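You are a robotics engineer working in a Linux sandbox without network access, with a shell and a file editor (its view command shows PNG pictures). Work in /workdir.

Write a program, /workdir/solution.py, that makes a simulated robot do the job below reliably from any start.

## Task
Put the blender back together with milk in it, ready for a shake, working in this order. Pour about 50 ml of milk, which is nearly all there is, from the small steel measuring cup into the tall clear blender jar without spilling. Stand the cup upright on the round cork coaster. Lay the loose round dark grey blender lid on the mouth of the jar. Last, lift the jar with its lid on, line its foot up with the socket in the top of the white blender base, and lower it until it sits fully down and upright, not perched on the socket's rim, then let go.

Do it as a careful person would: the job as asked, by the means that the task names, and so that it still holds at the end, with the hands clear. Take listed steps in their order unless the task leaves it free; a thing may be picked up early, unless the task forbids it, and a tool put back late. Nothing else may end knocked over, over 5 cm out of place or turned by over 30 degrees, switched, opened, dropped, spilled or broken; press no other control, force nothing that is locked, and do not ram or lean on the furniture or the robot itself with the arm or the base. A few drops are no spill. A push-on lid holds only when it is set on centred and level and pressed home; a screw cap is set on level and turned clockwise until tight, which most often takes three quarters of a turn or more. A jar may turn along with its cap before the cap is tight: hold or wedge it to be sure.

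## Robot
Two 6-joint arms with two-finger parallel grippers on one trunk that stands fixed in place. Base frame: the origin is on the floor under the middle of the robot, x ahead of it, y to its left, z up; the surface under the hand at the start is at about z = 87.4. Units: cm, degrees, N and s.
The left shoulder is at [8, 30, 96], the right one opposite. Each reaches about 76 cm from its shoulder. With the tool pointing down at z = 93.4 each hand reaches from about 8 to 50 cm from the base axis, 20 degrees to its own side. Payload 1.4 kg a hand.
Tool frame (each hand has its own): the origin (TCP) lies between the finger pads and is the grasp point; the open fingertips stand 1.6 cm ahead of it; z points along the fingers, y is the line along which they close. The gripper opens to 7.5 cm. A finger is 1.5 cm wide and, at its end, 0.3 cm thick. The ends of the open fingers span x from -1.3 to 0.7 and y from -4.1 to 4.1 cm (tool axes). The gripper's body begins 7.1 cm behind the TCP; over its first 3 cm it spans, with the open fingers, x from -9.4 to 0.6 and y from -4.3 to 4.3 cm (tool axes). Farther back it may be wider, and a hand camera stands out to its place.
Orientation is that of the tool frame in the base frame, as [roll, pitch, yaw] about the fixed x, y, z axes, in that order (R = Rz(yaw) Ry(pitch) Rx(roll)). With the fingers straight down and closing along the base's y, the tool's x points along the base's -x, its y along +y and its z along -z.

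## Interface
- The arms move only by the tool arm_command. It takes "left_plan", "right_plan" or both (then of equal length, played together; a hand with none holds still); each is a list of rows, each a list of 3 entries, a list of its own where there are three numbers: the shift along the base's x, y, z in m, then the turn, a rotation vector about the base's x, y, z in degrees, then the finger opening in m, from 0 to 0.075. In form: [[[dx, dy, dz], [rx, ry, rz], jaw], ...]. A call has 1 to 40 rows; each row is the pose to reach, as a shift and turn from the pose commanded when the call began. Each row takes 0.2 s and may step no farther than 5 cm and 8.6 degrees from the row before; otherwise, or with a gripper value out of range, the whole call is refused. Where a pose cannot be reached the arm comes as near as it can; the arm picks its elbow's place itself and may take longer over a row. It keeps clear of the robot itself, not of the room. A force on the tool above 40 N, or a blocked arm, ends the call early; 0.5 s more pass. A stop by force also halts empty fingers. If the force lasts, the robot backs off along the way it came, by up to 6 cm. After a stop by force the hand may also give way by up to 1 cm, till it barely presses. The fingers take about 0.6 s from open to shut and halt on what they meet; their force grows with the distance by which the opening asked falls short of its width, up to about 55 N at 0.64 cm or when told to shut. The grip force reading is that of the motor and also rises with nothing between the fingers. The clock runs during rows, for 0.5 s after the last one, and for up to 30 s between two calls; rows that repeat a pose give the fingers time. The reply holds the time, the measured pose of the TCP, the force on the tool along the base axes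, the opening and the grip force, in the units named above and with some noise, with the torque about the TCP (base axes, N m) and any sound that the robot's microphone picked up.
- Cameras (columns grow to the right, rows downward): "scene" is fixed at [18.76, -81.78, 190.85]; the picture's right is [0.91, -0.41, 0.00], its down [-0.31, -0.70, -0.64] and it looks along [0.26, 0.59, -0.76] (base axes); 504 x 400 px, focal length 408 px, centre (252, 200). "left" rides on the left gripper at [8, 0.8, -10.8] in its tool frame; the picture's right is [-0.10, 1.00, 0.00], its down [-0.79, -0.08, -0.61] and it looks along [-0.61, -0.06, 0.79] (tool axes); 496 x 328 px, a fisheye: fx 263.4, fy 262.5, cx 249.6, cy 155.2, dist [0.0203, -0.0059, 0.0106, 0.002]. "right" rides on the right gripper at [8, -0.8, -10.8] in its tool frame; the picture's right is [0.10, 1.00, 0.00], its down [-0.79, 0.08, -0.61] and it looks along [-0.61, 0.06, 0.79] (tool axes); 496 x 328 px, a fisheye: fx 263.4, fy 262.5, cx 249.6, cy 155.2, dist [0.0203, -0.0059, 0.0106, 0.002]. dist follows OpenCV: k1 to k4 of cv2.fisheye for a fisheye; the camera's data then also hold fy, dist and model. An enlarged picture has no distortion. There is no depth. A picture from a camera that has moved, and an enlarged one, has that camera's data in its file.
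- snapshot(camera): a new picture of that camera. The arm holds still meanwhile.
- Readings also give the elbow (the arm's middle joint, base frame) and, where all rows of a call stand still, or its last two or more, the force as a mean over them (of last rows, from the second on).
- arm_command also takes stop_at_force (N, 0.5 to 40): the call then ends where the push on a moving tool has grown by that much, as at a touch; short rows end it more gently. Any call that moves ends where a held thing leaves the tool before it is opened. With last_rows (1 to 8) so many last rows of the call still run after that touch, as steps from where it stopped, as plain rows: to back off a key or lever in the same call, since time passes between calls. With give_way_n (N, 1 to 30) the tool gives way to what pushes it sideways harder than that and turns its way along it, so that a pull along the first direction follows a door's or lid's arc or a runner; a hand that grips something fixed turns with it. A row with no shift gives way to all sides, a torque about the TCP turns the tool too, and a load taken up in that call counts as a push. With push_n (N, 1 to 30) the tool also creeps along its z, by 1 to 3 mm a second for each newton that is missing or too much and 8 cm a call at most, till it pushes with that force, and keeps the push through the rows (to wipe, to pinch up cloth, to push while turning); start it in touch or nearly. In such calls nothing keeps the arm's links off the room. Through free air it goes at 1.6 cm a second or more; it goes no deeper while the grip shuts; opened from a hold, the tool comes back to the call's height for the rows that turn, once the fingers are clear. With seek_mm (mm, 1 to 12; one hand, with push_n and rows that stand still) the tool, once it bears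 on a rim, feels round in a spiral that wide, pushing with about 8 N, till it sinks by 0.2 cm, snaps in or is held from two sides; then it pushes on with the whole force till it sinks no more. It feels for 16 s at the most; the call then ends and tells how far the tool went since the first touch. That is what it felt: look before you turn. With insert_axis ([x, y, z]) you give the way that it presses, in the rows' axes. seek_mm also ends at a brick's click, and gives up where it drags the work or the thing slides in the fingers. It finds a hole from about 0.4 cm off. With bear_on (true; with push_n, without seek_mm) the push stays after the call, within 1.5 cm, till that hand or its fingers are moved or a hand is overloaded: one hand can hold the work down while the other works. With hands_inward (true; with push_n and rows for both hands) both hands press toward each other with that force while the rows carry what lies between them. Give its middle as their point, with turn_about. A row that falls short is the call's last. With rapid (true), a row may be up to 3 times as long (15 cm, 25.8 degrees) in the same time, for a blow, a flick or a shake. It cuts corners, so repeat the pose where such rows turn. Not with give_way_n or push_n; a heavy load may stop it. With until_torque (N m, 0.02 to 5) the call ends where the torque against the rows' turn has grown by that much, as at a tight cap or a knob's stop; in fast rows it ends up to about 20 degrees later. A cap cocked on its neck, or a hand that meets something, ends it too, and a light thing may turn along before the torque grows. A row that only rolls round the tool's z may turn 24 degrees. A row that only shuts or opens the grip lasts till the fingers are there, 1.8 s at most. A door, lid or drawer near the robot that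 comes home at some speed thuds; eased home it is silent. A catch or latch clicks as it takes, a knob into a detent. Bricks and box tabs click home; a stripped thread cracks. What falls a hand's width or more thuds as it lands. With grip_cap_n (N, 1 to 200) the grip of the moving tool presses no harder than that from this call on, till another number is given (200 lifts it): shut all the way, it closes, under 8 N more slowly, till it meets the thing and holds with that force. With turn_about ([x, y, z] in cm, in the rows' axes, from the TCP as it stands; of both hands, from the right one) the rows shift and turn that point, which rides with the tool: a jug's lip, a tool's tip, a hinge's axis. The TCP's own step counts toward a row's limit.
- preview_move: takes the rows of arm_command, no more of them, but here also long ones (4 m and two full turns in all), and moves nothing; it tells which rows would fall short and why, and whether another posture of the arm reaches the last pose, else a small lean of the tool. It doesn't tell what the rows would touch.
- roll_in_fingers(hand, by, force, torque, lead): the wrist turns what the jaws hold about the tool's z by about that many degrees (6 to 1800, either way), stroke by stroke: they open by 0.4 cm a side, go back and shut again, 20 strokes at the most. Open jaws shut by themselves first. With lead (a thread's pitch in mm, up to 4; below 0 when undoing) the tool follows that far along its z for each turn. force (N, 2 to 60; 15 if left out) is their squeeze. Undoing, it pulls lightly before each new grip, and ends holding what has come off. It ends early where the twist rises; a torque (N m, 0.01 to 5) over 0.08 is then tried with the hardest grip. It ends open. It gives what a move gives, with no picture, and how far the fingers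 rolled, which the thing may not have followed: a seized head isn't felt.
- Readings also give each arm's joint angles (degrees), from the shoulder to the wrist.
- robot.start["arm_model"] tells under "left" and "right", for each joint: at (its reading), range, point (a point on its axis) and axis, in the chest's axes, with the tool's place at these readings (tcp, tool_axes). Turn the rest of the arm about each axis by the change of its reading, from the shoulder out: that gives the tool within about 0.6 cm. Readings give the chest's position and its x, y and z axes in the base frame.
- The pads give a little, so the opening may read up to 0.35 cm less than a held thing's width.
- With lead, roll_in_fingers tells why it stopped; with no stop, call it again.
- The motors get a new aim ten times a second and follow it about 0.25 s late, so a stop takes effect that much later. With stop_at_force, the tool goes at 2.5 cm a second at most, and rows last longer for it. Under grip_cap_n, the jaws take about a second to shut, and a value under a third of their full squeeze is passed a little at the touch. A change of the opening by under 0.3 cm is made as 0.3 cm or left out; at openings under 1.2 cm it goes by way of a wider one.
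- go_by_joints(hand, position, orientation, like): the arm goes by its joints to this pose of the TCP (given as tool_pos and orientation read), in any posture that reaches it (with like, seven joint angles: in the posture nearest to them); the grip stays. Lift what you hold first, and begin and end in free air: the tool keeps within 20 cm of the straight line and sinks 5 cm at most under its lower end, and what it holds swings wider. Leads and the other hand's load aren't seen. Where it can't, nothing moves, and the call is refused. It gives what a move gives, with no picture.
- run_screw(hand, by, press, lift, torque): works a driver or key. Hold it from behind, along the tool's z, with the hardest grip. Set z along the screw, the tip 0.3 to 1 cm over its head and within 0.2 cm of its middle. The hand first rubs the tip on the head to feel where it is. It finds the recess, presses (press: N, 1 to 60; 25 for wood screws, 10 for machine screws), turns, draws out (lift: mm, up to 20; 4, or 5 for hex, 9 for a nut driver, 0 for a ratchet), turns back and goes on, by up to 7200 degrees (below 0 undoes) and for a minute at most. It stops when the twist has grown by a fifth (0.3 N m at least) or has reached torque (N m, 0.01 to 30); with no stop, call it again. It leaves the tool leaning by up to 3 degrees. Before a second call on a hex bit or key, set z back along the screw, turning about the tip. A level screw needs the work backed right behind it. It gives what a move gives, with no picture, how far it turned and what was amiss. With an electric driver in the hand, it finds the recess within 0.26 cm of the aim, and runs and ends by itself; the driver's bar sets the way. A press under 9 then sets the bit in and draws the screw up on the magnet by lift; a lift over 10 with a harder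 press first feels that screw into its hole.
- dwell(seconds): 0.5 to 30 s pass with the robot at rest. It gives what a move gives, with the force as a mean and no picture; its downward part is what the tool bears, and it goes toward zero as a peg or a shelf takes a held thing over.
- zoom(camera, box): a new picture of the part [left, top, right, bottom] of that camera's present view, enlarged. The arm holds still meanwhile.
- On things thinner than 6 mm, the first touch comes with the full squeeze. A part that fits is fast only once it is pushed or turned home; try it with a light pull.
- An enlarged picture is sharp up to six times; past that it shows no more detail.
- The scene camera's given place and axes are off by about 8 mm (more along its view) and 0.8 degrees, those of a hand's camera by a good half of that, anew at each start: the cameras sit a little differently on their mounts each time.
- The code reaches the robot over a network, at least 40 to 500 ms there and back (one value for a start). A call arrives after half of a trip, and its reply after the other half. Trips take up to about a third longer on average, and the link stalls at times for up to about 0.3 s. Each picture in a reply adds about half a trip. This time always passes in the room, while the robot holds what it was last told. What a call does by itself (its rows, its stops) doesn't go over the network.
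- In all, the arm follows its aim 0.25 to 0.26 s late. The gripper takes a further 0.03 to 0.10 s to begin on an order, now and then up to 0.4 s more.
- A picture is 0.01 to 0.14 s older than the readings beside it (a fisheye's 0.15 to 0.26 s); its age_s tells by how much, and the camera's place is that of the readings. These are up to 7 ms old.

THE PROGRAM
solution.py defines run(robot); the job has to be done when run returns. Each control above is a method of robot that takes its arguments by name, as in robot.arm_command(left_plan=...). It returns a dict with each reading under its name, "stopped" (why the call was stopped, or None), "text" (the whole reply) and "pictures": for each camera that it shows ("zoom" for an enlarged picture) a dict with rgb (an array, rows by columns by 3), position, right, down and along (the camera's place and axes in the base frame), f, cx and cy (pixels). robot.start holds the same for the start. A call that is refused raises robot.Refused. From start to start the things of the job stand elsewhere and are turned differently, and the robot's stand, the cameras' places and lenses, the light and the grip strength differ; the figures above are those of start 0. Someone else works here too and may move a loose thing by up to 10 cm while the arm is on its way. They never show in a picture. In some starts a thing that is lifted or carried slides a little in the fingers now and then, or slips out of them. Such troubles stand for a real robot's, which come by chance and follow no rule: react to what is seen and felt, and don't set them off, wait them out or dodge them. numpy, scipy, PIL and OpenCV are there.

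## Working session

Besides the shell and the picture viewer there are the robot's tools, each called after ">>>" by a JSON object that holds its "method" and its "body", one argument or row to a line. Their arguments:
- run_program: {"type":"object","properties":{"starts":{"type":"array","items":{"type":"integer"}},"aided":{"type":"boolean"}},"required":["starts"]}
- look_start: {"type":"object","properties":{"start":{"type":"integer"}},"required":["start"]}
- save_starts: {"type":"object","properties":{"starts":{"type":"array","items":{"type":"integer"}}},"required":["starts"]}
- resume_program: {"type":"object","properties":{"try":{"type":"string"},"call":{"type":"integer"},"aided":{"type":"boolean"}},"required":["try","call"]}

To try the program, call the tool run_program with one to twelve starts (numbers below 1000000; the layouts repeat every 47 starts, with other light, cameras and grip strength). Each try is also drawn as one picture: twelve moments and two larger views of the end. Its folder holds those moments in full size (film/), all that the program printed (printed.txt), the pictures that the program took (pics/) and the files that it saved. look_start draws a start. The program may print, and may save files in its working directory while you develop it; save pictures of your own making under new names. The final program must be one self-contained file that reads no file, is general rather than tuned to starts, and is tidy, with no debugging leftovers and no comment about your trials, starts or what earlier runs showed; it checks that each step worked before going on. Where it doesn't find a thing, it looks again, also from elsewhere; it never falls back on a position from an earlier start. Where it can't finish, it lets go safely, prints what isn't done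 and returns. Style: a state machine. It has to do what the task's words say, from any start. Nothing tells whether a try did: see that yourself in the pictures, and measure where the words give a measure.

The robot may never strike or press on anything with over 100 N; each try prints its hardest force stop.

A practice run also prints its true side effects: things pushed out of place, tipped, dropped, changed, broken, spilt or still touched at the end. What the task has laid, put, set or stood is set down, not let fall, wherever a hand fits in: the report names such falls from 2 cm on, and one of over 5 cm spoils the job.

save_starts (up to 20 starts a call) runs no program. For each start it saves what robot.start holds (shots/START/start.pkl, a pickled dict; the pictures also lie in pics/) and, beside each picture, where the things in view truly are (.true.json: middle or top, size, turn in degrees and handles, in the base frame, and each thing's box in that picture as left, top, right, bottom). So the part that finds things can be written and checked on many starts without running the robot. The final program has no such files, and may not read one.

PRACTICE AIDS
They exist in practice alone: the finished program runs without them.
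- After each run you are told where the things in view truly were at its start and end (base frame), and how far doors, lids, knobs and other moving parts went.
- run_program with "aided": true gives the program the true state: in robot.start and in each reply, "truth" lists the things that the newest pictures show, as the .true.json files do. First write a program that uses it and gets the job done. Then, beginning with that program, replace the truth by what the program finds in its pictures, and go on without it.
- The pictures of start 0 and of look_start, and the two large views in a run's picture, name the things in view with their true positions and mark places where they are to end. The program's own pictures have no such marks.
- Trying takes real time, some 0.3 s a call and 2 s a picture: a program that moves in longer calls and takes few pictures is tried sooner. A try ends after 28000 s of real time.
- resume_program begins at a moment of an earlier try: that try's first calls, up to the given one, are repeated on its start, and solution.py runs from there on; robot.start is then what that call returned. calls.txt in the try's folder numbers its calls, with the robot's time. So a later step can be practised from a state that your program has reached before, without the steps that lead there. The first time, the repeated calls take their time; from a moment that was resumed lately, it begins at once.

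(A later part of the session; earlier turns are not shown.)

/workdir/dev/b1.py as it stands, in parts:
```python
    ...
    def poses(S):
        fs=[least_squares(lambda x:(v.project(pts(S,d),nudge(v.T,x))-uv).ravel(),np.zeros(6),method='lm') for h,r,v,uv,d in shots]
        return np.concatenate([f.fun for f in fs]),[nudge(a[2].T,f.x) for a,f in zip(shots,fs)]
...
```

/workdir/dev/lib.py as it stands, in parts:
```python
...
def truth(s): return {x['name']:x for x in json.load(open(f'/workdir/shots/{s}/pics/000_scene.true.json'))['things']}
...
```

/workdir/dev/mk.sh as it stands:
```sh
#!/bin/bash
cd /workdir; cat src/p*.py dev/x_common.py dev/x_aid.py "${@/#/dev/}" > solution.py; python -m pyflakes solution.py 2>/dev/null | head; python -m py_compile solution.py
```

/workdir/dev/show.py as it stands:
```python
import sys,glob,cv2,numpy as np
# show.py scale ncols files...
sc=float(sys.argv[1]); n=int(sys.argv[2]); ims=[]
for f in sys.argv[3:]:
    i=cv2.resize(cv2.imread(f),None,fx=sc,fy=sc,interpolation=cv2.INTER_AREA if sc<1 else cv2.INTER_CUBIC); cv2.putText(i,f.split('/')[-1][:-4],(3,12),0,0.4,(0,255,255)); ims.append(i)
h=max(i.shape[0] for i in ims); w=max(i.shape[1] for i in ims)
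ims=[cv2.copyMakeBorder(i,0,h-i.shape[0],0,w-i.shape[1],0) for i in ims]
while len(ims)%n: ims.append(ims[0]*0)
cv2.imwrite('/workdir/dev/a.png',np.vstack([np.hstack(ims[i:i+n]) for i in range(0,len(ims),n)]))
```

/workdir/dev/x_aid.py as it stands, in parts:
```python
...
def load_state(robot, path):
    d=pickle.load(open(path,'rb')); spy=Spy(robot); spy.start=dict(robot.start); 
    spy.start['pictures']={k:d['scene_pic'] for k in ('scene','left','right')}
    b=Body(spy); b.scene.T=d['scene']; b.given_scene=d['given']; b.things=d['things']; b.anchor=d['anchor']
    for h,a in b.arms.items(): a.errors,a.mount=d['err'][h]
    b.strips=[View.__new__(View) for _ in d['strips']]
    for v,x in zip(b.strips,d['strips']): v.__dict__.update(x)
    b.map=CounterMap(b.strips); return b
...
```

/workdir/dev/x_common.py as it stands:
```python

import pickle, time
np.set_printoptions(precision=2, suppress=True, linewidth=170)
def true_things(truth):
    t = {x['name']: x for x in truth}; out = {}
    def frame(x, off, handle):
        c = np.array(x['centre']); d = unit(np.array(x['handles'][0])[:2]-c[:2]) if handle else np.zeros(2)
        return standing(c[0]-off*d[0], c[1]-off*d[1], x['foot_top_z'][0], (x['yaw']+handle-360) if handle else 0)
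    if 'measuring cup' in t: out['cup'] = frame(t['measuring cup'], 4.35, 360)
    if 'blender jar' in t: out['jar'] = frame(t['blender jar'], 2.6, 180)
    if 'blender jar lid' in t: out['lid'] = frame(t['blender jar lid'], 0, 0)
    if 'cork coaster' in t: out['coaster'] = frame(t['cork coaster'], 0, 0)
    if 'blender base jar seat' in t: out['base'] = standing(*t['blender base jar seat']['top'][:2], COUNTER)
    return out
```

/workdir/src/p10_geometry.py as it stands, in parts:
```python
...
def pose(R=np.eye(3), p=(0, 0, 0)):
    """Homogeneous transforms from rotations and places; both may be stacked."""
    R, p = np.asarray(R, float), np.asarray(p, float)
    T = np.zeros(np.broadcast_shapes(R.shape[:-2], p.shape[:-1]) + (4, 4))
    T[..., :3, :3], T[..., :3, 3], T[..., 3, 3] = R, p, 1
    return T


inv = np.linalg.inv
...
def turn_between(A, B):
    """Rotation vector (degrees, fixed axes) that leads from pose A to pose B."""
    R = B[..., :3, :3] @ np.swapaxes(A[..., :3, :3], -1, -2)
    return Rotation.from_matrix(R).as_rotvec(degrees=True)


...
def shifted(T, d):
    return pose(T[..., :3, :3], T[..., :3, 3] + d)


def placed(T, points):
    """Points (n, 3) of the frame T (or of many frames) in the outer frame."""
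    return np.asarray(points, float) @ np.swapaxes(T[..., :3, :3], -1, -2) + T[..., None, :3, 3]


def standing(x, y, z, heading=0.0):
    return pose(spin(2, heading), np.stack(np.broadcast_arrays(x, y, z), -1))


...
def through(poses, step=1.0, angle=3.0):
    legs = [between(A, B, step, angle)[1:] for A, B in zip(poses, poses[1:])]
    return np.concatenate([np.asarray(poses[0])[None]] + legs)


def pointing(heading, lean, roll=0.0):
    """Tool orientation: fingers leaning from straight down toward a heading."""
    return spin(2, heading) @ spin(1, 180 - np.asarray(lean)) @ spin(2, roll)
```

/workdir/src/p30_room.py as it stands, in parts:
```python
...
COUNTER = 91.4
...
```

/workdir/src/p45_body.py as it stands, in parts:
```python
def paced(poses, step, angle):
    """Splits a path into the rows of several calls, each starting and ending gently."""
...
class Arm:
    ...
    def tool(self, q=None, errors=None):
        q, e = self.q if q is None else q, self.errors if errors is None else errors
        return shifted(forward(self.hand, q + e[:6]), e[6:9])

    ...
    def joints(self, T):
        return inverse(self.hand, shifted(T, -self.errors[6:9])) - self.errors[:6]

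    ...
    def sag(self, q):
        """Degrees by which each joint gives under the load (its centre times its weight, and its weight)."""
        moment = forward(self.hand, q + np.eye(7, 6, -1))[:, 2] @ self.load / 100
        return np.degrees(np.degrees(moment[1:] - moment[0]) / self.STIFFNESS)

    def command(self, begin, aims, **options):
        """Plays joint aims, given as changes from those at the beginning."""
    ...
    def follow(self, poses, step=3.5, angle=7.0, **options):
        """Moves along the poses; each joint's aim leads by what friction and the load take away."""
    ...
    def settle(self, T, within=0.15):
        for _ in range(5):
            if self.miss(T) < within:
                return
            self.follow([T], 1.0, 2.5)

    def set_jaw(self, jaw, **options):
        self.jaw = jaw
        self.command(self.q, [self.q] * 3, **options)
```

>>> {"method": "resume_program", "body": {
  "try": "009_start14",
  "call": 39,
  "aided": true
}}

```text
start 14: the program ran to its end; ended at 214 s after 76 calls; force stops 0; side effects: none; picture: runs/020_start14/film.png
truly, at the start (base frame, cm): measuring cup middle [43.6, -30.4, 94.0], turned -170.0 degrees; blender jar middle [46.6, -16.4, 102.4], turned 6.0 degrees; cork coaster middle [41.8, 16.7, 91.6], turned -102.0 degrees; blender jar lid middle [50.0, -50.0, 93.5], turned -180.0 degrees; blender base jar seat top [76.5, -26.5, 104.9], turned -80.0 degrees; knotted salt sachet middle [47.5, 38.5, 95.5], turned 180.0 degrees; crumpled freezer bag middle [57.0, 54.0, 93.1], turned 180.0 degrees; small cutting board middle [56.0, 58.5, 91.6], turned -180.0 degrees; coffee carafe middle [46.1, -86.3, 104.2], turned 138.0 degrees; coffee maker brew button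 middle [41.0, -80.0, 118.6], slid to -0.0 (shut 0.0, open 0.3); corner cupboard door middle [25.3, -69.9, 48.7], turned to 0.0 degrees (shut 0.0, open 100.0); pot cupboard right door middle [39.9, 27.1, 48.7], turned to 0.0 degrees (shut 0.0, open 100.0)
truly, at the end (base frame, cm): measuring cup middle [43.8, -30.4, 94.0], turned -170.0 degrees; blender jar middle [46.6, -16.4, 102.4], turned 6.0 degrees; cork coaster middle [41.8, 16.7, 91.6], turned -102.0 degrees; blender jar lid middle [49.2, -16.1, 114.9], turned -147.0 degrees; blender base jar seat top [76.5, -26.5, 104.9], turned -80.0 degrees; knotted salt sachet middle [47.5, 38.5, 95.5], turned 180.0 degrees; blender base dial middle [66.7, -28.2, 98.4], turned to 0.0 degrees (shut 0.0, open 140.0); broccoli floret middle [71.1, -2.9, 102.2], turned 12.0 degrees; broccoli floret middle [70.0, 0.7, 98.8], turned 165.0 degrees; broccoli floret middle [71.2, 1.6, 103.2], turned -129.0 degrees; broccoli floret middle [68.3, 5.1, 101.3], turned -31.0 degrees; breakfast top drawer middle [57.8, -11.7, 70.4], slid to 0.0 (shut 0.0, open 40.0); broccoli floret middle [74.1, -5.6, 103.7], turned 105.0 degrees; broccoli floret middle [68.2, 8.7, 105.2], turned -104.0 degrees; kettle switch middle [69.4, -41.0, 95.2], turned to 0.0 degrees (shut 0.0, open 14.0); blender base middle [76.5, -26.5, 99.6], turned -80.0 degrees
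truly, parts that move: coffee maker brew button slides from 0 (shut) to 3 (open) mm: -0 at the start, -0 to -0 on the way, -0 at the end; corner cupboard door turns from 0 (shut) to 100 (open) degrees: 0 at the start, 0 to 0 on the way, 0 at the end; pot cupboard right door turns from 0 (shut) to 100 (open) degrees: 0 at the start, 0 to 0 on the way, 0 at the end; blender base dial turns from 0 (shut) to 140 (open) degrees: 0 at the start, 0 to 0 on the way, 0 at the end; kettle switch turns from 0 (shut) to 14 (open) degrees: 0 at the start, 0 to 0 on the way, 0 at the end; breakfast top drawer slides from 0 (shut) to 400 (open) mm: 0 at the start, 0 to 0 on the way, 0 at the end; kettle lid turns from 0 (shut) to 82 (open) degrees: -0 at the start, -0 to -0 on the way, -0 at the end; toaster cancel button slides from 0 (shut) to 2 (open) mm: -0 at the start, -0 to -0 on the way, -0 at the end
[ -7.17 -17.   134.19  12.58  76.12  -9.33] 1.0078466749247528
gripped tilt 0 [43.6, -30.4, 94.0] -170.0 d [-0.04  0.06  0.08] [-0.04 -0.04 -0.06] F [ 0.  -0.8  2. ] w 1.75
lifted tilt 3 [43.0, -30.4, 97.6] -170.0 d [-0.49 -0.07 -1.07] [ 0.28  2.42 -0.09] F [-1.6  1.2 -4.9] w 1.75
[  1.75 -10.67  74.77  60.66  98.32 -22.87]
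up tilt 25 [43.3, -33.6, 118.6] -169.0 d [ 0.21 -0.03  0.05] [ 0.03 -0.04  1.16] F [-1.9 -1.7 -5.4] w 1.75
t35 tilt 36 [46.3, -23.5, 118.4] -169.0 d [0.15 0.02 0.19] [-0.75 -0.01  0.96] F [-2.5 -2.1 -5.1] w 1.75
t45 tilt 45 [46.3, -23.3, 118.1] -169.0 d [ 0.14  0.21 -0.11] [-0.16 -0.    0.45] F [3.  1.9 2.3] w 1.75
t55 tilt 56 [46.3, -23.3, 118.2] -170.0 d [ 0.12 -0.01  0.15] [-0.11 -0.34  0.45] F [1. 1. 0.] w 1.75
t62 tilt 62 [46.2, -23.1, 118.4] -170.0 d [0.03 0.01 0.28] [ 0.31 -0.71  0.16] F [2.1 1.7 2.1] w 1.75
t69 tilt 70 [46.0, -22.9, 118.0] -170.0 d [-0.08 -0.09 -0.08] [-0.12 -0.15  0.06] F [1.1 1.8 0.9] w 1.75
t76 tilt 76 [46.2, -22.4, 118.2] -170.0 d [0.14 0.02 0.15] [ 0.27 -0.23 -0.03] F [-0.4 -2.1 -2. ] w 1.75
t83 tilt 84 [46.0, -22.0, 118.4] -170.0 d [ 0.    0.02 -0.08] [-0.23 -0.24  0.17] F [2.3 0.  0.4] w 1.71
t92 tilt 92 [45.7, -21.7, 119.4] -170.0 d [-0.12 -0.1   0.45] [ 0.23 -0.23 -0.25] F [ 1.  -0.7  0.6] w 1.71
t105 tilt 101 [45.7, -21.0, 119.2] -170.0 d [ 0.05 -0.44 -0.01] [4.37 1.07 0.3 ] F [ 0.8 -0.3  0.6] w 1.71
{'name': 'measuring cup', 'centre': [45.7, -21.0, 119.2], 'size': [16.5, 7.8, 5.2], 'yaw': -170.0, 'tilt': 101, 'foot_top_z': [114.9, 123.6], 'handles': [[40.5, -19.5, 118.8]]} {'name': 'blender jar', 'centre': [46.6, -16.4, 102.4], 'size': [19.6, 14.4, 22.0], 'yaw': 6.0, 'tilt': 0, 'foot_top_z': [91.4, 113.4], 'handles': [[38.3, -17.2, 105.4]]}
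free tilt 0 [43.8, -30.4, 94.0] -170.0 d [-0.03 -0.09  0.06] [-0.01 -0.01  0.17] F [-0.4  1.9 -3. ] w 4.51
[-28.    14.58 107.25   7.41  79.23  -6.58] 0.09884153544045937
gripped tilt 0 [50.0, -50.1, 93.5] 180.0 d [ 0.06  0.04 -0.04] [-0.22 -0.    0.02] F [ 1.9 -0.1  2.4] w 3.85
lifted tilt 2 [49.6, -49.9, 100.3] 180.0 d [-0.36  0.11 -1.21] [ 0.85  1.54 -0.19] F [ 2.8 -0.3 -2.2] w 3.85
[17.15 16.08 49.78 62.69 88.52  1.31]
over tilt 1 [49.1, -16.3, 116.9] -147.0 d [-0.09  0.02  0.04] [-0.2   0.14 -0.13] F [-3.2 -1.9 -5.6] w 3.85
[ 49.19 -16.15  91.4    1.  ]
down tilt 1 [49.2, -16.1, 114.9] -147.0 d [0.11 0.06 0.26] [ 0.39 -0.52  0.24] F [3.4 1.7 4.3] w 3.85
free tilt 0 [49.2, -16.1, 114.9] -147.0 d [-2.51 -0.82  2.11] [-0.05  0.4   0.3 ] F [-2.1 -0.5 -3.6] w 6.54
```

```bash
cd /workdir/dev; R=$(ls -d ../runs/* | tail -1); head -c -1900 $R/printed.txt; python show.py 0.7 5 $(ls $R/pics/*zoom.png $R/pics/*right.png | awk -F/ '$NF>"055"' | sort)
```

```text
[ -7.17 -17.   134.19  12.58  76.12  -9.33] 1.0078466749247528
gripped tilt 0 [43.6, -30.4, 94.0] -170.0 d [-0.04  0.06  0.08] [-0.04 -0.04 -0.06] F [ 0.  -0.8  2. ] w 1.75
lifted tilt 3 [43.0, -30.4, 97.6] -170.0 d [-0.49 -0.07 -1.07] [ 0.28  2.42 -0.09] F [-1.6  1.2 -4.9] w 1.75
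[  1.75 -10.67  74.77  60.66  98.32 -22.87]
up tilt 25 [43.3, -33.6, 118.6] -169.0 d [ 0.21 -0.03  0.05] [ 0.03 -0.04  1.16] F [-1.9 -1.7 -5.4] w 1.75
t35 tilt 36 [46.3, -23.5, 118.4] -169.0 d [0.15 0.02 0.19] [-0.75 -0.01  0.96] F [-2.5 -2.1 -5.1] w 1.75
t45 tilt 45 [46.3, -23.3, 118.1] -169.0 d [ 0.14  0.21 -0.11] 
```

View /workdir/dev/a.png

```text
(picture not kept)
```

```bash
cd /workdir/dev; ls ../runs | tail -3; tail -2 ../runs/020_start14/calls.txt; cat > e7.py <<'E'
def grip(beta,lean,z,depth=2.6): return pose(pointing(180+beta,lean),[np.interp(z,[9,17.8],[10.7,11.5]),0,z])@pose(p=(0,0,depth))
def run(robot):
    b=load_state(robot,'/workdir/runs/009_start14/state.pkl'); a=b.arms['right']
    J=b.things['jar']; G=grip(0,92,12.5); T=J@G; P=T@pose(p=(0,0,-6))
    a.set_jaw(5.0); a.settle(P); a.follow([T],1.5); a.settle(T); a.set_jaw(0)
    def go(tag,poses,step=2.0,**k):
        path=next(paced(through([a.tool()]+poses),step,6)); q=a.joints(path); begin=a.q+a.sag(a.q)*(tag!='lift')
        try: a.command(begin,[x+a.sag(x) for x in q],**k); res='ok'
        except Stopped as e: res='BLOCK '+str(e)[:18]
        b.robot.snapshot(camera='scene')
        print(tag,res,'sag',a.sag(q[-1])[1:],'q',a.q[1:5],'d',a.tool()[:3,3]-poses[-1][:3,3],turn_between(poses[-1],a.tool()),'F',a.force,'tilt',b.robot.truth['blender jar']['tilt'])
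        return res=='ok'
    a.load=6.7*np.r_[placed(inv(G),[[0,0,10]])[0],1]
    U=standing(52,-10,COUNTER+14,158)@G
    go('lift',[shifted(T,[0,0,12]),U])
    go('down2',[shifted(U,[0,0,-2])])
    for h in (165,172,180,190,203):
        U=standing(52,-10,COUNTER+14+(h-158)/6,h)@G
        if not go('h%d'%h,[U]): break
E
./mk.sh e7.py
```

```text
018_start14
019_start14
020_start14
114 208.9 s zoom
115 213.4 s arm_command
```

```bash
cd /workdir; ls; ls src dev runs; wc -l src/*.py; cat dev/e7.py; cat dev/mk.sh
```

```text
__pycache__
dev
pics
runs
shots
solution.py
src
start0
dev:
a.png
a1.py
a2.py
a3.py
a4.py
a5.py
b.png
b1.pkl
b1.py
b2.py
b3.py
cal0.py
cams.pkl
e1.py
e2.py
e3.py
e4.py
e5.py
e6.py
e7.py
e8.py
e9.py
kin.py
lib.py
m.png
mk.sh
mont.py
mot.py
reg.pkl
show.py
summ.py
t0.py
t1.py
t2.py
t3.py
v7.pkl
vis0.py
x_aid.py
x_common.py

runs:
004_start0
005_start0
006_start0
007_start4
008_start12
008_start4
008_start9
009_start14
010_start14
011_start14
012_start14
013_start14
014_start14
015_start14
016_start14
017_start14
018_start14
019_start14
020_start14

src:
p10_geometry.py
p20_arm.py
p30_room.py
p40_routes.py
p45_body.py
p50_camera.py
p55_calibration.py
p70_senses.py
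  116 src/p10_geometry.py
   92 src/p20_arm.py
  120 src/p30_room.py
   46 src/p40_routes.py
  128 src/p45_body.py
  149 src/p50_camera.py
   35 src/p55_calibration.py
   92 src/p70_senses.py
  778 total
def grip(beta,lean,z,depth=2.6): return pose(pointing(180+beta,lean),[np.interp(z,[9,17.8],[10.7,11.5]),0,z])@pose(p=(0,0,depth))
def run(robot):
    b=load_state(robot,'/workdir/runs/009_start14/state.pkl'); a=b.arms['right']
    J=b.things['jar']; G=grip(0,92,12.5); T=J@G; P=T@pose(p=(0,0,-6))
    a.set_jaw(5.0); a.settle(P); a.follow([T],1.5); a.settle(T); a.set_jaw(0)
    def go(tag,poses,step=2.0,**k):
        path=next(paced(through([a.tool()]+poses),step,6)); q=a.joints(path); begin=a.q+a.sag(a.q)*(tag!='lift')
        try: a.command(begin,[x+a.sag(x) for x in q],**k); res='ok'
        except Stopped as e: res='BLOCK '+str(e)[:18]
        b.robot.snapshot(camera='scene')
        print(tag,res,'sag',a.sag(q[-1])[1:],'q',a.q[1:5],'d',a.tool()[:3,3]-poses[-1][:3,3],turn_between(poses[-1],a.tool()),'F',a.force,'tilt',b.robot.truth['blender jar']['tilt'])
        return res=='ok'
    a.load=6.7*np.r_[placed(inv(G),[[0,0,10]])[0],1]
    U=standing(52,-10,COUNTER+14,158)@G
    go('lift',[shifted(T,[0,0,12]),U])
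    go('down2',[shifted(U,[0,0,-2])])
    for h in (165,172,180,190,203):
        U=standing(52,-10,COUNTER+14+(h-158)/6,h)@G
        if not go('h%d'%h,[U]): break
#!/bin/bash
cd /workdir; cat src/p*.py dev/x_common.py dev/x_aid.py "${@/#/dev/}" > solution.py; python -m pyflakes solution.py 2>/dev/null | head; python -m py_compile solution.py
```

```bash
cd /workdir; cat src/p10_geometry.py src/p20_arm.py src/p30_room.py
```

```text
import cv2
import numpy as np
from scipy.ndimage import map_coordinates, maximum_filter
from scipy.optimize import least_squares
from scipy.sparse.csgraph import dijkstra
from scipy.spatial.distance import cdist
from scipy.spatial.transform import Rotation, Slerp

# ---------------------------------------------------------------- geometry

UP = np.array([0.0, 0.0, 1.0])


class Trouble(Exception):
    """A step did not work; the state machine decides what follows."""


def spin(axis, degrees):
    """Rotation matrices about the x, y or z axis (0, 1, 2) for one angle or many."""
    a = np.radians(np.asarray(degrees, float))
    i, j = (axis + 1) % 3, (axis + 2) % 3
    R = np.zeros(a.shape + (3, 3))
    R[..., axis, axis] = 1
    R[..., i, i] = R[..., j, j] = np.cos(a)
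    R[..., j, i] = np.sin(a)
    R[..., i, j] = -np.sin(a)
    return R


def pose(R=np.eye(3), p=(0, 0, 0)):
    """Homogeneous transforms from rotations and places; both may be stacked."""
    R, p = np.asarray(R, float), np.asarray(p, float)
    T = np.zeros(np.broadcast_shapes(R.shape[:-2], p.shape[:-1]) + (4, 4))
    T[..., :3, :3], T[..., :3, 3], T[..., 3, 3] = R, p, 1
    return T


inv = np.linalg.inv


def unit(v):
    return v / (np.linalg.norm(v, axis=-1, keepdims=True) + 1e-12)


def turn(vector):
    return Rotation.from_rotvec(vector, degrees=True).as_matrix()


def turn_between(A, B):
    """Rotation vector (degrees, fixed axes) that leads from pose A to pose B."""
    R = B[..., :3, :3] @ np.swapaxes(A[..., :3, :3], -1, -2)
    return Rotation.from_matrix(R).as_rotvec(degrees=True)


def nudge(T, x):
    """T shifted by x[:3] and turned about its own origin by x[3:6], in fixed axes."""
    return pose(turn(x[3:6]) @ T[:3, :3], T[:3, 3] + x[:3])


def shifted(T, d):
    return pose(T[..., :3, :3], T[..., :3, 3] + d)


def placed(T, points):
    """Points (n, 3) of the frame T (or of many frames) in the outer frame."""
    return np.asarray(points, float) @ np.swapaxes(T[..., :3, :3], -1, -2) + T[..., None, :3, 3]


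def standing(x, y, z, heading=0.0):
    return pose(spin(2, heading), np.stack(np.broadcast_arrays(x, y, z), -1))


def heading_of(T):
    return np.degrees(np.arctan2(T[..., 1, 0], T[..., 0, 0]))


def bearing(d):
    return np.degrees(np.arctan2(d[..., 1], d[..., 0]))


def tilt_of(T):
    return np.degrees(np.arccos(np.clip(T[..., 2, 2], -1, 1)))


def upright(T):
    """T turned about its origin by the least angle that makes its z vertical."""
    return pose(turn(unit(np.cross(T[:3, 2], UP)) * tilt_of(T)) @ T[:3, :3], T[:3, 3])


def wrapped(degrees):
    return (degrees + 180) % 360 - 180


def apart(A, B):
    """Level distance between the origins of two poses."""
    return np.linalg.norm(A[..., :2, 3] - B[..., :2, 3], axis=-1)


def between(A, B, step=1.0, angle=3.0):
    """Poses from A to B, both included, on a straight line with an even turn."""
    d, w = B[:3, 3] - A[:3, 3], turn_between(A, B)
    n = int(max(np.linalg.norm(d) / step, np.linalg.norm(w) / angle)) + 2
    t = np.linspace(0, 1, n)[:, None]
    return pose(turn(t * w) @ A[:3, :3], A[:3, 3] + t * d)


def through(poses, step=1.0, angle=3.0):
    legs = [between(A, B, step, angle)[1:] for A, B in zip(poses, poses[1:])]
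    return np.concatenate([np.asarray(poses[0])[None]] + legs)


def pointing(heading, lean, roll=0.0):
    """Tool orientation: fingers leaning from straight down toward a heading."""
    return spin(2, heading) @ spin(1, 180 - np.asarray(lean)) @ spin(2, roll)


# ---------------------------------------------------------------- the arms

SIDE = {"left": 1.0, "right": -1.0}
OTHER = {"left": "right", "right": "left"}
UPPER_ARM, FOREARM, FOREARM_BEND, WRIST = 26.40, 25.22, 13.77, 7.41
TOOL = np.array([4.41, 0.0, 16.62])
JOINT_LOW = np.array([-148.0, -88, 2, -88, 2, -118])
JOINT_HIGH = np.array([173.0, 118, 175, 88, 178, 118])
PARKED = np.array([-60.0, -35, 125, 68, 90, 0])
WIDE = 7.5


def arm_root(hand):
    return np.array([6.0, 30.0 * SIDE[hand], 96.0])


def link_frames(hand, q):
    """Frames of upper arm, forearm, wrist and tool for joint angles (..., 6)."""
    s, q = SIDE[hand], np.asarray(q, float)
    swing = spin(2, -s * q[..., 0])
    upper = pose(swing @ spin(1, q[..., 1]), arm_root(hand) + 2 * swing[..., 0])
    fore = upper @ pose(spin(1, q[..., 2]), UPPER_ARM * UP)
    wrist = fore @ pose(spin(1, q[..., 3]), spin(1, -FOREARM_BEND) @ (FOREARM * UP))
    flange = pose(spin(0, s * (90 - q[..., 4])) @ spin(2, -s * q[..., 5]), WRIST * UP)
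    return upper, fore, wrist, wrist @ flange @ pose(p=TOOL)


def forward(hand, q):
    return link_frames(hand, q)[3]


def inverse(hand, T):
    """Joint angles (elbow up) for tool poses; NaN where the arm is too short."""
    s, R = SIDE[hand], T[..., :3, :3]
    w = T[..., :3, 3] - R @ TOOL - arm_root(hand)
    swing = bearing(w)
    M = spin(2, -swing) @ R
    pitch = (np.arctan2(M[..., 0, 2], M[..., 2, 2]) + 0.5) % (2 * np.pi) - 0.5
    N = spin(1, -np.degrees(pitch)) @ M
    yaw = np.degrees(np.arctan2(-N[..., 1, 2], N[..., 2, 2]))
    roll = np.degrees(np.arctan2(-N[..., 0, 1], N[..., 0, 0]))
    out = np.hypot(w[..., 0], w[..., 1]) - 2 - WRIST * np.sin(pitch)
    high = w[..., 2] - WRIST * np.cos(pitch)
    c = (out ** 2 + high ** 2 - UPPER_ARM ** 2 - FOREARM ** 2) / (2 * UPPER_ARM * FOREARM)
    bend = np.arccos(np.where(np.abs(c) <= 1, c, np.nan))
    inner = np.arctan2(FOREARM * np.sin(bend), UPPER_ARM + FOREARM * np.cos(bend))
    shoulder = np.degrees(np.arctan2(out, high) - inner)
    elbow = np.degrees(bend) + FOREARM_BEND
    return np.stack([-s * swing, shoulder, elbow, np.degrees(pitch) - shoulder - elbow,
                     90 - s * yaw, -s * roll], -1)


def joint_room(q):
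    """Degrees to the nearest joint stop, stretched elbow or wrist lock."""
    low = JOINT_LOW + [0, 0, 32, 0, 10, 0]
    high = JOINT_HIGH - [0, 0, 0, 0, 10, 0]
    return np.nan_to_num(np.minimum(q - low, high - q).min(-1), nan=-99.0)


# Balls (x, y, z, radius) that cover each link in its own frame.
UPPER_BALLS = np.array([[0, 0, z, 4.0] for z in (9, 14, 19)] + [[0, 0, 26.4, 5.5]])
FORE_BALLS = np.array([[-6, 0, z, 4.2] for z in (2, 7, 12, 16, 20)])
WRIST_BALLS = np.array([[0, 0, 0, 4.4], [-5.2, 0, 7, 4.2], [-7.6, 0, 7, 4.5], [-5, 0, 3, 3.4]])
PALM_BALLS = np.array(
    [[-4.4, 0, z, 3.4] for z in (-18, -15.5, -13, -10.5)]
    + [[x, y, -7.6, 1.6] for x in (-8.4, -4.4, -0.4) for y in (-3.2, 0, 3.2)]
    + [[-8.6, 0, -9.3, 2.0]] + [[x, 0, -12.3, 1.1] for x in (0.5, 2.5, 4.5, 6.5)])
FINGER_BALLS = np.array(
    [[0.3, 0.15, 1.2, 0.4], [-0.8, 0.15, 1.1, 0.4], [0.3, 0.2, 0.1, 0.45], [-1.2, 0.2, 0.0, 0.45],
     [0.2, 0.3, -1.0, 0.55], [-1.7, 0.3, -1.1, 0.55], [0.0, 0.4, -2.2, 0.7], [-2.4, 0.4, -2.3, 0.7],
     [-0.2, 0.7, -3.6, 0.9], [-3.6, 0.6, -3.6, 0.9], [-0.3, 1.1, -5.1, 1.1], [0.0, 1.7, -6.3, 0.9],
     [-3.0, 1.0, -5.5, 1.3], [-5.5, 0.8, -5.0, 1.1], [-7.8, 0.8, -6.0, 1.1]])
FINGER_BALLS = np.vstack([FINGER_BALLS, FINGER_BALLS * [1, -1, 1, 1]])


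def moved_balls(T, balls):
    centres = placed(T, balls[:, :3])
    return np.concatenate([centres, np.broadcast_to(balls[:, 3:], centres.shape[:-1] + (1,))], -1)


def hand_balls(hand, jaw):
    fingers = FINGER_BALLS + np.sign(FINGER_BALLS[:, 1:2]) * [0, jaw / 2, 0, 0]
    return np.vstack([fingers, PALM_BALLS, [8.7, 0.8 * SIDE[hand], -11.9, 1.8]])


def arm_balls(hand, q, jaw):
    """All balls of an arm; those of the fingers come first."""
    upper, fore, wrist, tool = link_frames(hand, q)
    return np.concatenate([moved_balls(tool, hand_balls(hand, jaw)), moved_balls(wrist, WRIST_BALLS),
                           moved_balls(fore, FORE_BALLS), moved_balls(upper, UPPER_BALLS)], -2)


# ---------------------------------------------------------------- the things and the room

# A thing's frame lies in the middle of its underside, with x toward its handle.
# The base's frame lies on the counter under its socket.
COUNTER = 91.4
CUP_RIM, CUP_HEIGHT, CUP_HANDLE_END, CUP_HANDLE_WIDTH = 3.9, 5.2, 12.6, 2.0
JAR_RIM, JAR_HEIGHT, FOOT, FOOT_HEIGHT = 7.2, 22.0, 4.8, 3.0
JAR_HANDLE = np.array([[7.0, 0, 20.1], [9.8, 0, 19.9], [11.1, 0, 19.2], [11.5, 0, 17.8],
                       [10.7, 0, 9.0], [9.8, 0, 7.9], [6.0, 0, 7.0]])
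TUBE = 0.82
LID_RIM, LID_PLUG, LID_TOP, KNOB, KNOB_TOP = 7.5, 1.0, 1.8, 2.0, 4.2
COASTER_RIM, COASTER_TOP = 4.8, 0.5
SOCKET_INNER, SOCKET_OUTER, SOCKET_FLOOR, SOCKET_RIM = 5.1, 5.75, 13.5, 16.5
LID_ON_JAR = pose(p=(0, 0, JAR_HEIGHT - LID_PLUG))

# Cones are (lower radius, upper radius, lower z, upper z); a wall is an open cone;
# a tube is a line of points with a radius.
SHAPES = {
    "cup": {"cones": [(3.75, CUP_RIM, 0, CUP_HEIGHT)],
            "tube": (np.array([[4.5, 0, 5.0], [11.7, 0, 5.0]]), 1.0)},
    "jar": {"cones": [(FOOT, FOOT, 0, FOOT_HEIGHT), (5.9, 6.8, 4, 16)],
            "walls": [(6.7, 7.1, 16, JAR_HEIGHT)], "tube": (JAR_HANDLE, TUBE)},
    "lid": {"cones": [(LID_RIM, LID_RIM, 0, LID_TOP)],
            "tube": (np.array([[0, 0, 2.0], [0, 0, 2.4]]), KNOB)},
    "coaster": {"cones": [(COASTER_RIM, COASTER_RIM, 0, COASTER_TOP)]},
    "base": {"cones": [(12.5, 12.5, 0, 8.5), (10, 7.3, 8.5, SOCKET_FLOOR)],
             "walls": [(5.6, 5.6, SOCKET_FLOOR, SOCKET_RIM)]},
}

# Furniture and appliances to keep clear of, from the base's frame: boxes as
# (x, x, y, y, z, z) and upright drums as (x, y, radius, height).
COUNTER_EDGE, STRIP_RIGHT, STRIP_LEFT = -40.0, -39.0, 60.0
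WORKTOPS = np.array([[COUNTER_EDGE - 0.5, 99, -200, 200, -99, 0], [-200, 99, -200, STRIP_RIGHT, -99, 0.5]])
FURNITURE = np.array([[-12, 99, -200, 200, 51, 200], [-13, 99, -200, -32, 0, 22],
                      [-200, 99, -200, -47, 0, 17], [-46, 99, -200, -48, 0, 40],
                      [-36, 99, STRIP_LEFT, 200, 0, 9]])
APPLIANCES = np.array([[0, -20.5, 10.5, 25], [-7, -23, 5, 22], [1, 31, 16.5, 19]])
TRUNK = np.array([[-20, 13, -39, 39, 0, 90], [-9, 2, -5, 5, 0, 250],
                  [0, 12, 24, 36, 0, 100], [0, 12, -36, -24, 0, 100]])


def rounded(*excess):
    """Distance to a solid from how far a point lies beyond it along each of its axes."""
    outside = np.sqrt(sum(np.maximum(e, 0) ** 2 for e in excess))
    return outside + np.minimum(np.maximum.reduce(excess), 0)


def box_distance(X, boxes):
    return np.minimum.reduce([rounded(*[np.maximum(b[2 * i] - X[..., i], X[..., i] - b[2 * i + 1])
                                        for i in range(3)]) for b in boxes])


def shape_distance(name, X, with_handle=True):
    shape, r, z = SHAPES[name], np.hypot(X[..., 0], X[..., 1]), X[..., 2]
    found = []
    for kind in ("cones", "walls"):
        for r0, r1, z0, z1 in shape.get(kind, ()):
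            out = r - np.interp(z, [z0, z1], [r0, r1])
            found.append(rounded(out if kind == "cones" else np.abs(out) - 0.15, np.maximum(z0 - z, z - z1)))
    if with_handle and "tube" in shape:
        points, radius = shape["tube"]
        for a, d in zip(points, np.diff(points, axis=0)):
            t = np.clip((X - a) @ d / (d @ d), 0, 1)
            found.append(np.linalg.norm(X - a - t[..., None] * d, axis=-1) - radius)
    return np.minimum.reduce(found)


def ring(radius, z, n=48):
    a = np.arange(n) * 2 * np.pi / n
    return np.c_[radius * np.cos(a), radius * np.sin(a), np.full(n, z)]


def along(points, step):
    """Evenly spaced points on a line through the given ones."""
    s = np.r_[0, np.cumsum(np.linalg.norm(np.diff(points, axis=0), axis=1))]
    t = np.linspace(0, s[-1], int(s[-1] / step) + 2)
    return np.stack([np.interp(t, s, c) for c in np.transpose(points)], -1)


def skin_of(name):
    """Small balls on the surface of a thing."""
    shape, parts = SHAPES[name], []
    for r0, r1, z0, z1 in shape["cones"] + shape.get("walls", []):
        for r, z in along([[r0, z0], [r1, z1]], 5.0):
            parts.append(np.c_[ring(r, z, 14), np.zeros(14)])
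    parts.append(np.c_[ring(shape["cones"][0][0] / 2, 0, 6), np.zeros(6)])
    if "tube" in shape:
        line = along(shape["tube"][0], 2.5)
        parts.append(np.c_[line, np.full(len(line), shape["tube"][1])])
    return np.vstack(parts)


SKIN = {name: skin_of(name) for name in SHAPES}


def ball_gap(A, B):
    """Least gap between two sets of balls; either may be stacked."""
    a, b = A[..., :3], B[..., :3]
    square = (a * a).sum(-1)[..., None] + (b * b).sum(-1)[..., None, :] - 2 * a @ np.swapaxes(b, -1, -2)
    return (np.sqrt(np.maximum(square, 0)) - A[..., 3:] - B[..., None, :, 3]).min((-1, -2))


def room_gap(balls, things, worktop=True):
    """Least gap of balls (..., n, 4) from the things and the kitchen."""
    X, found = balls[..., :3], []
    for name, T in things.items():
        found.append(shape_distance(name, (X - T[:3, 3]) @ T[:3, :3]))
    if "base" in things:
        L = X - things["base"][:3, 3]
        found.append(box_distance(L, np.vstack([FURNITURE, WORKTOPS]) if worktop else FURNITURE))
        found += [rounded(np.hypot(L[..., 0] - x, L[..., 1] - y) - r, L[..., 2] - h) for x, y, r, h in APPLIANCES]
    else:
        found.append(box_distance(X, [[30, 200, -200, 200, 0, COUNTER + 24]]))
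    return (np.minimum.reduce(found) - balls[..., 3]).min(-1)


def without(things, *names):
    return {name: T for name, T in things.items() if name not in names}
```

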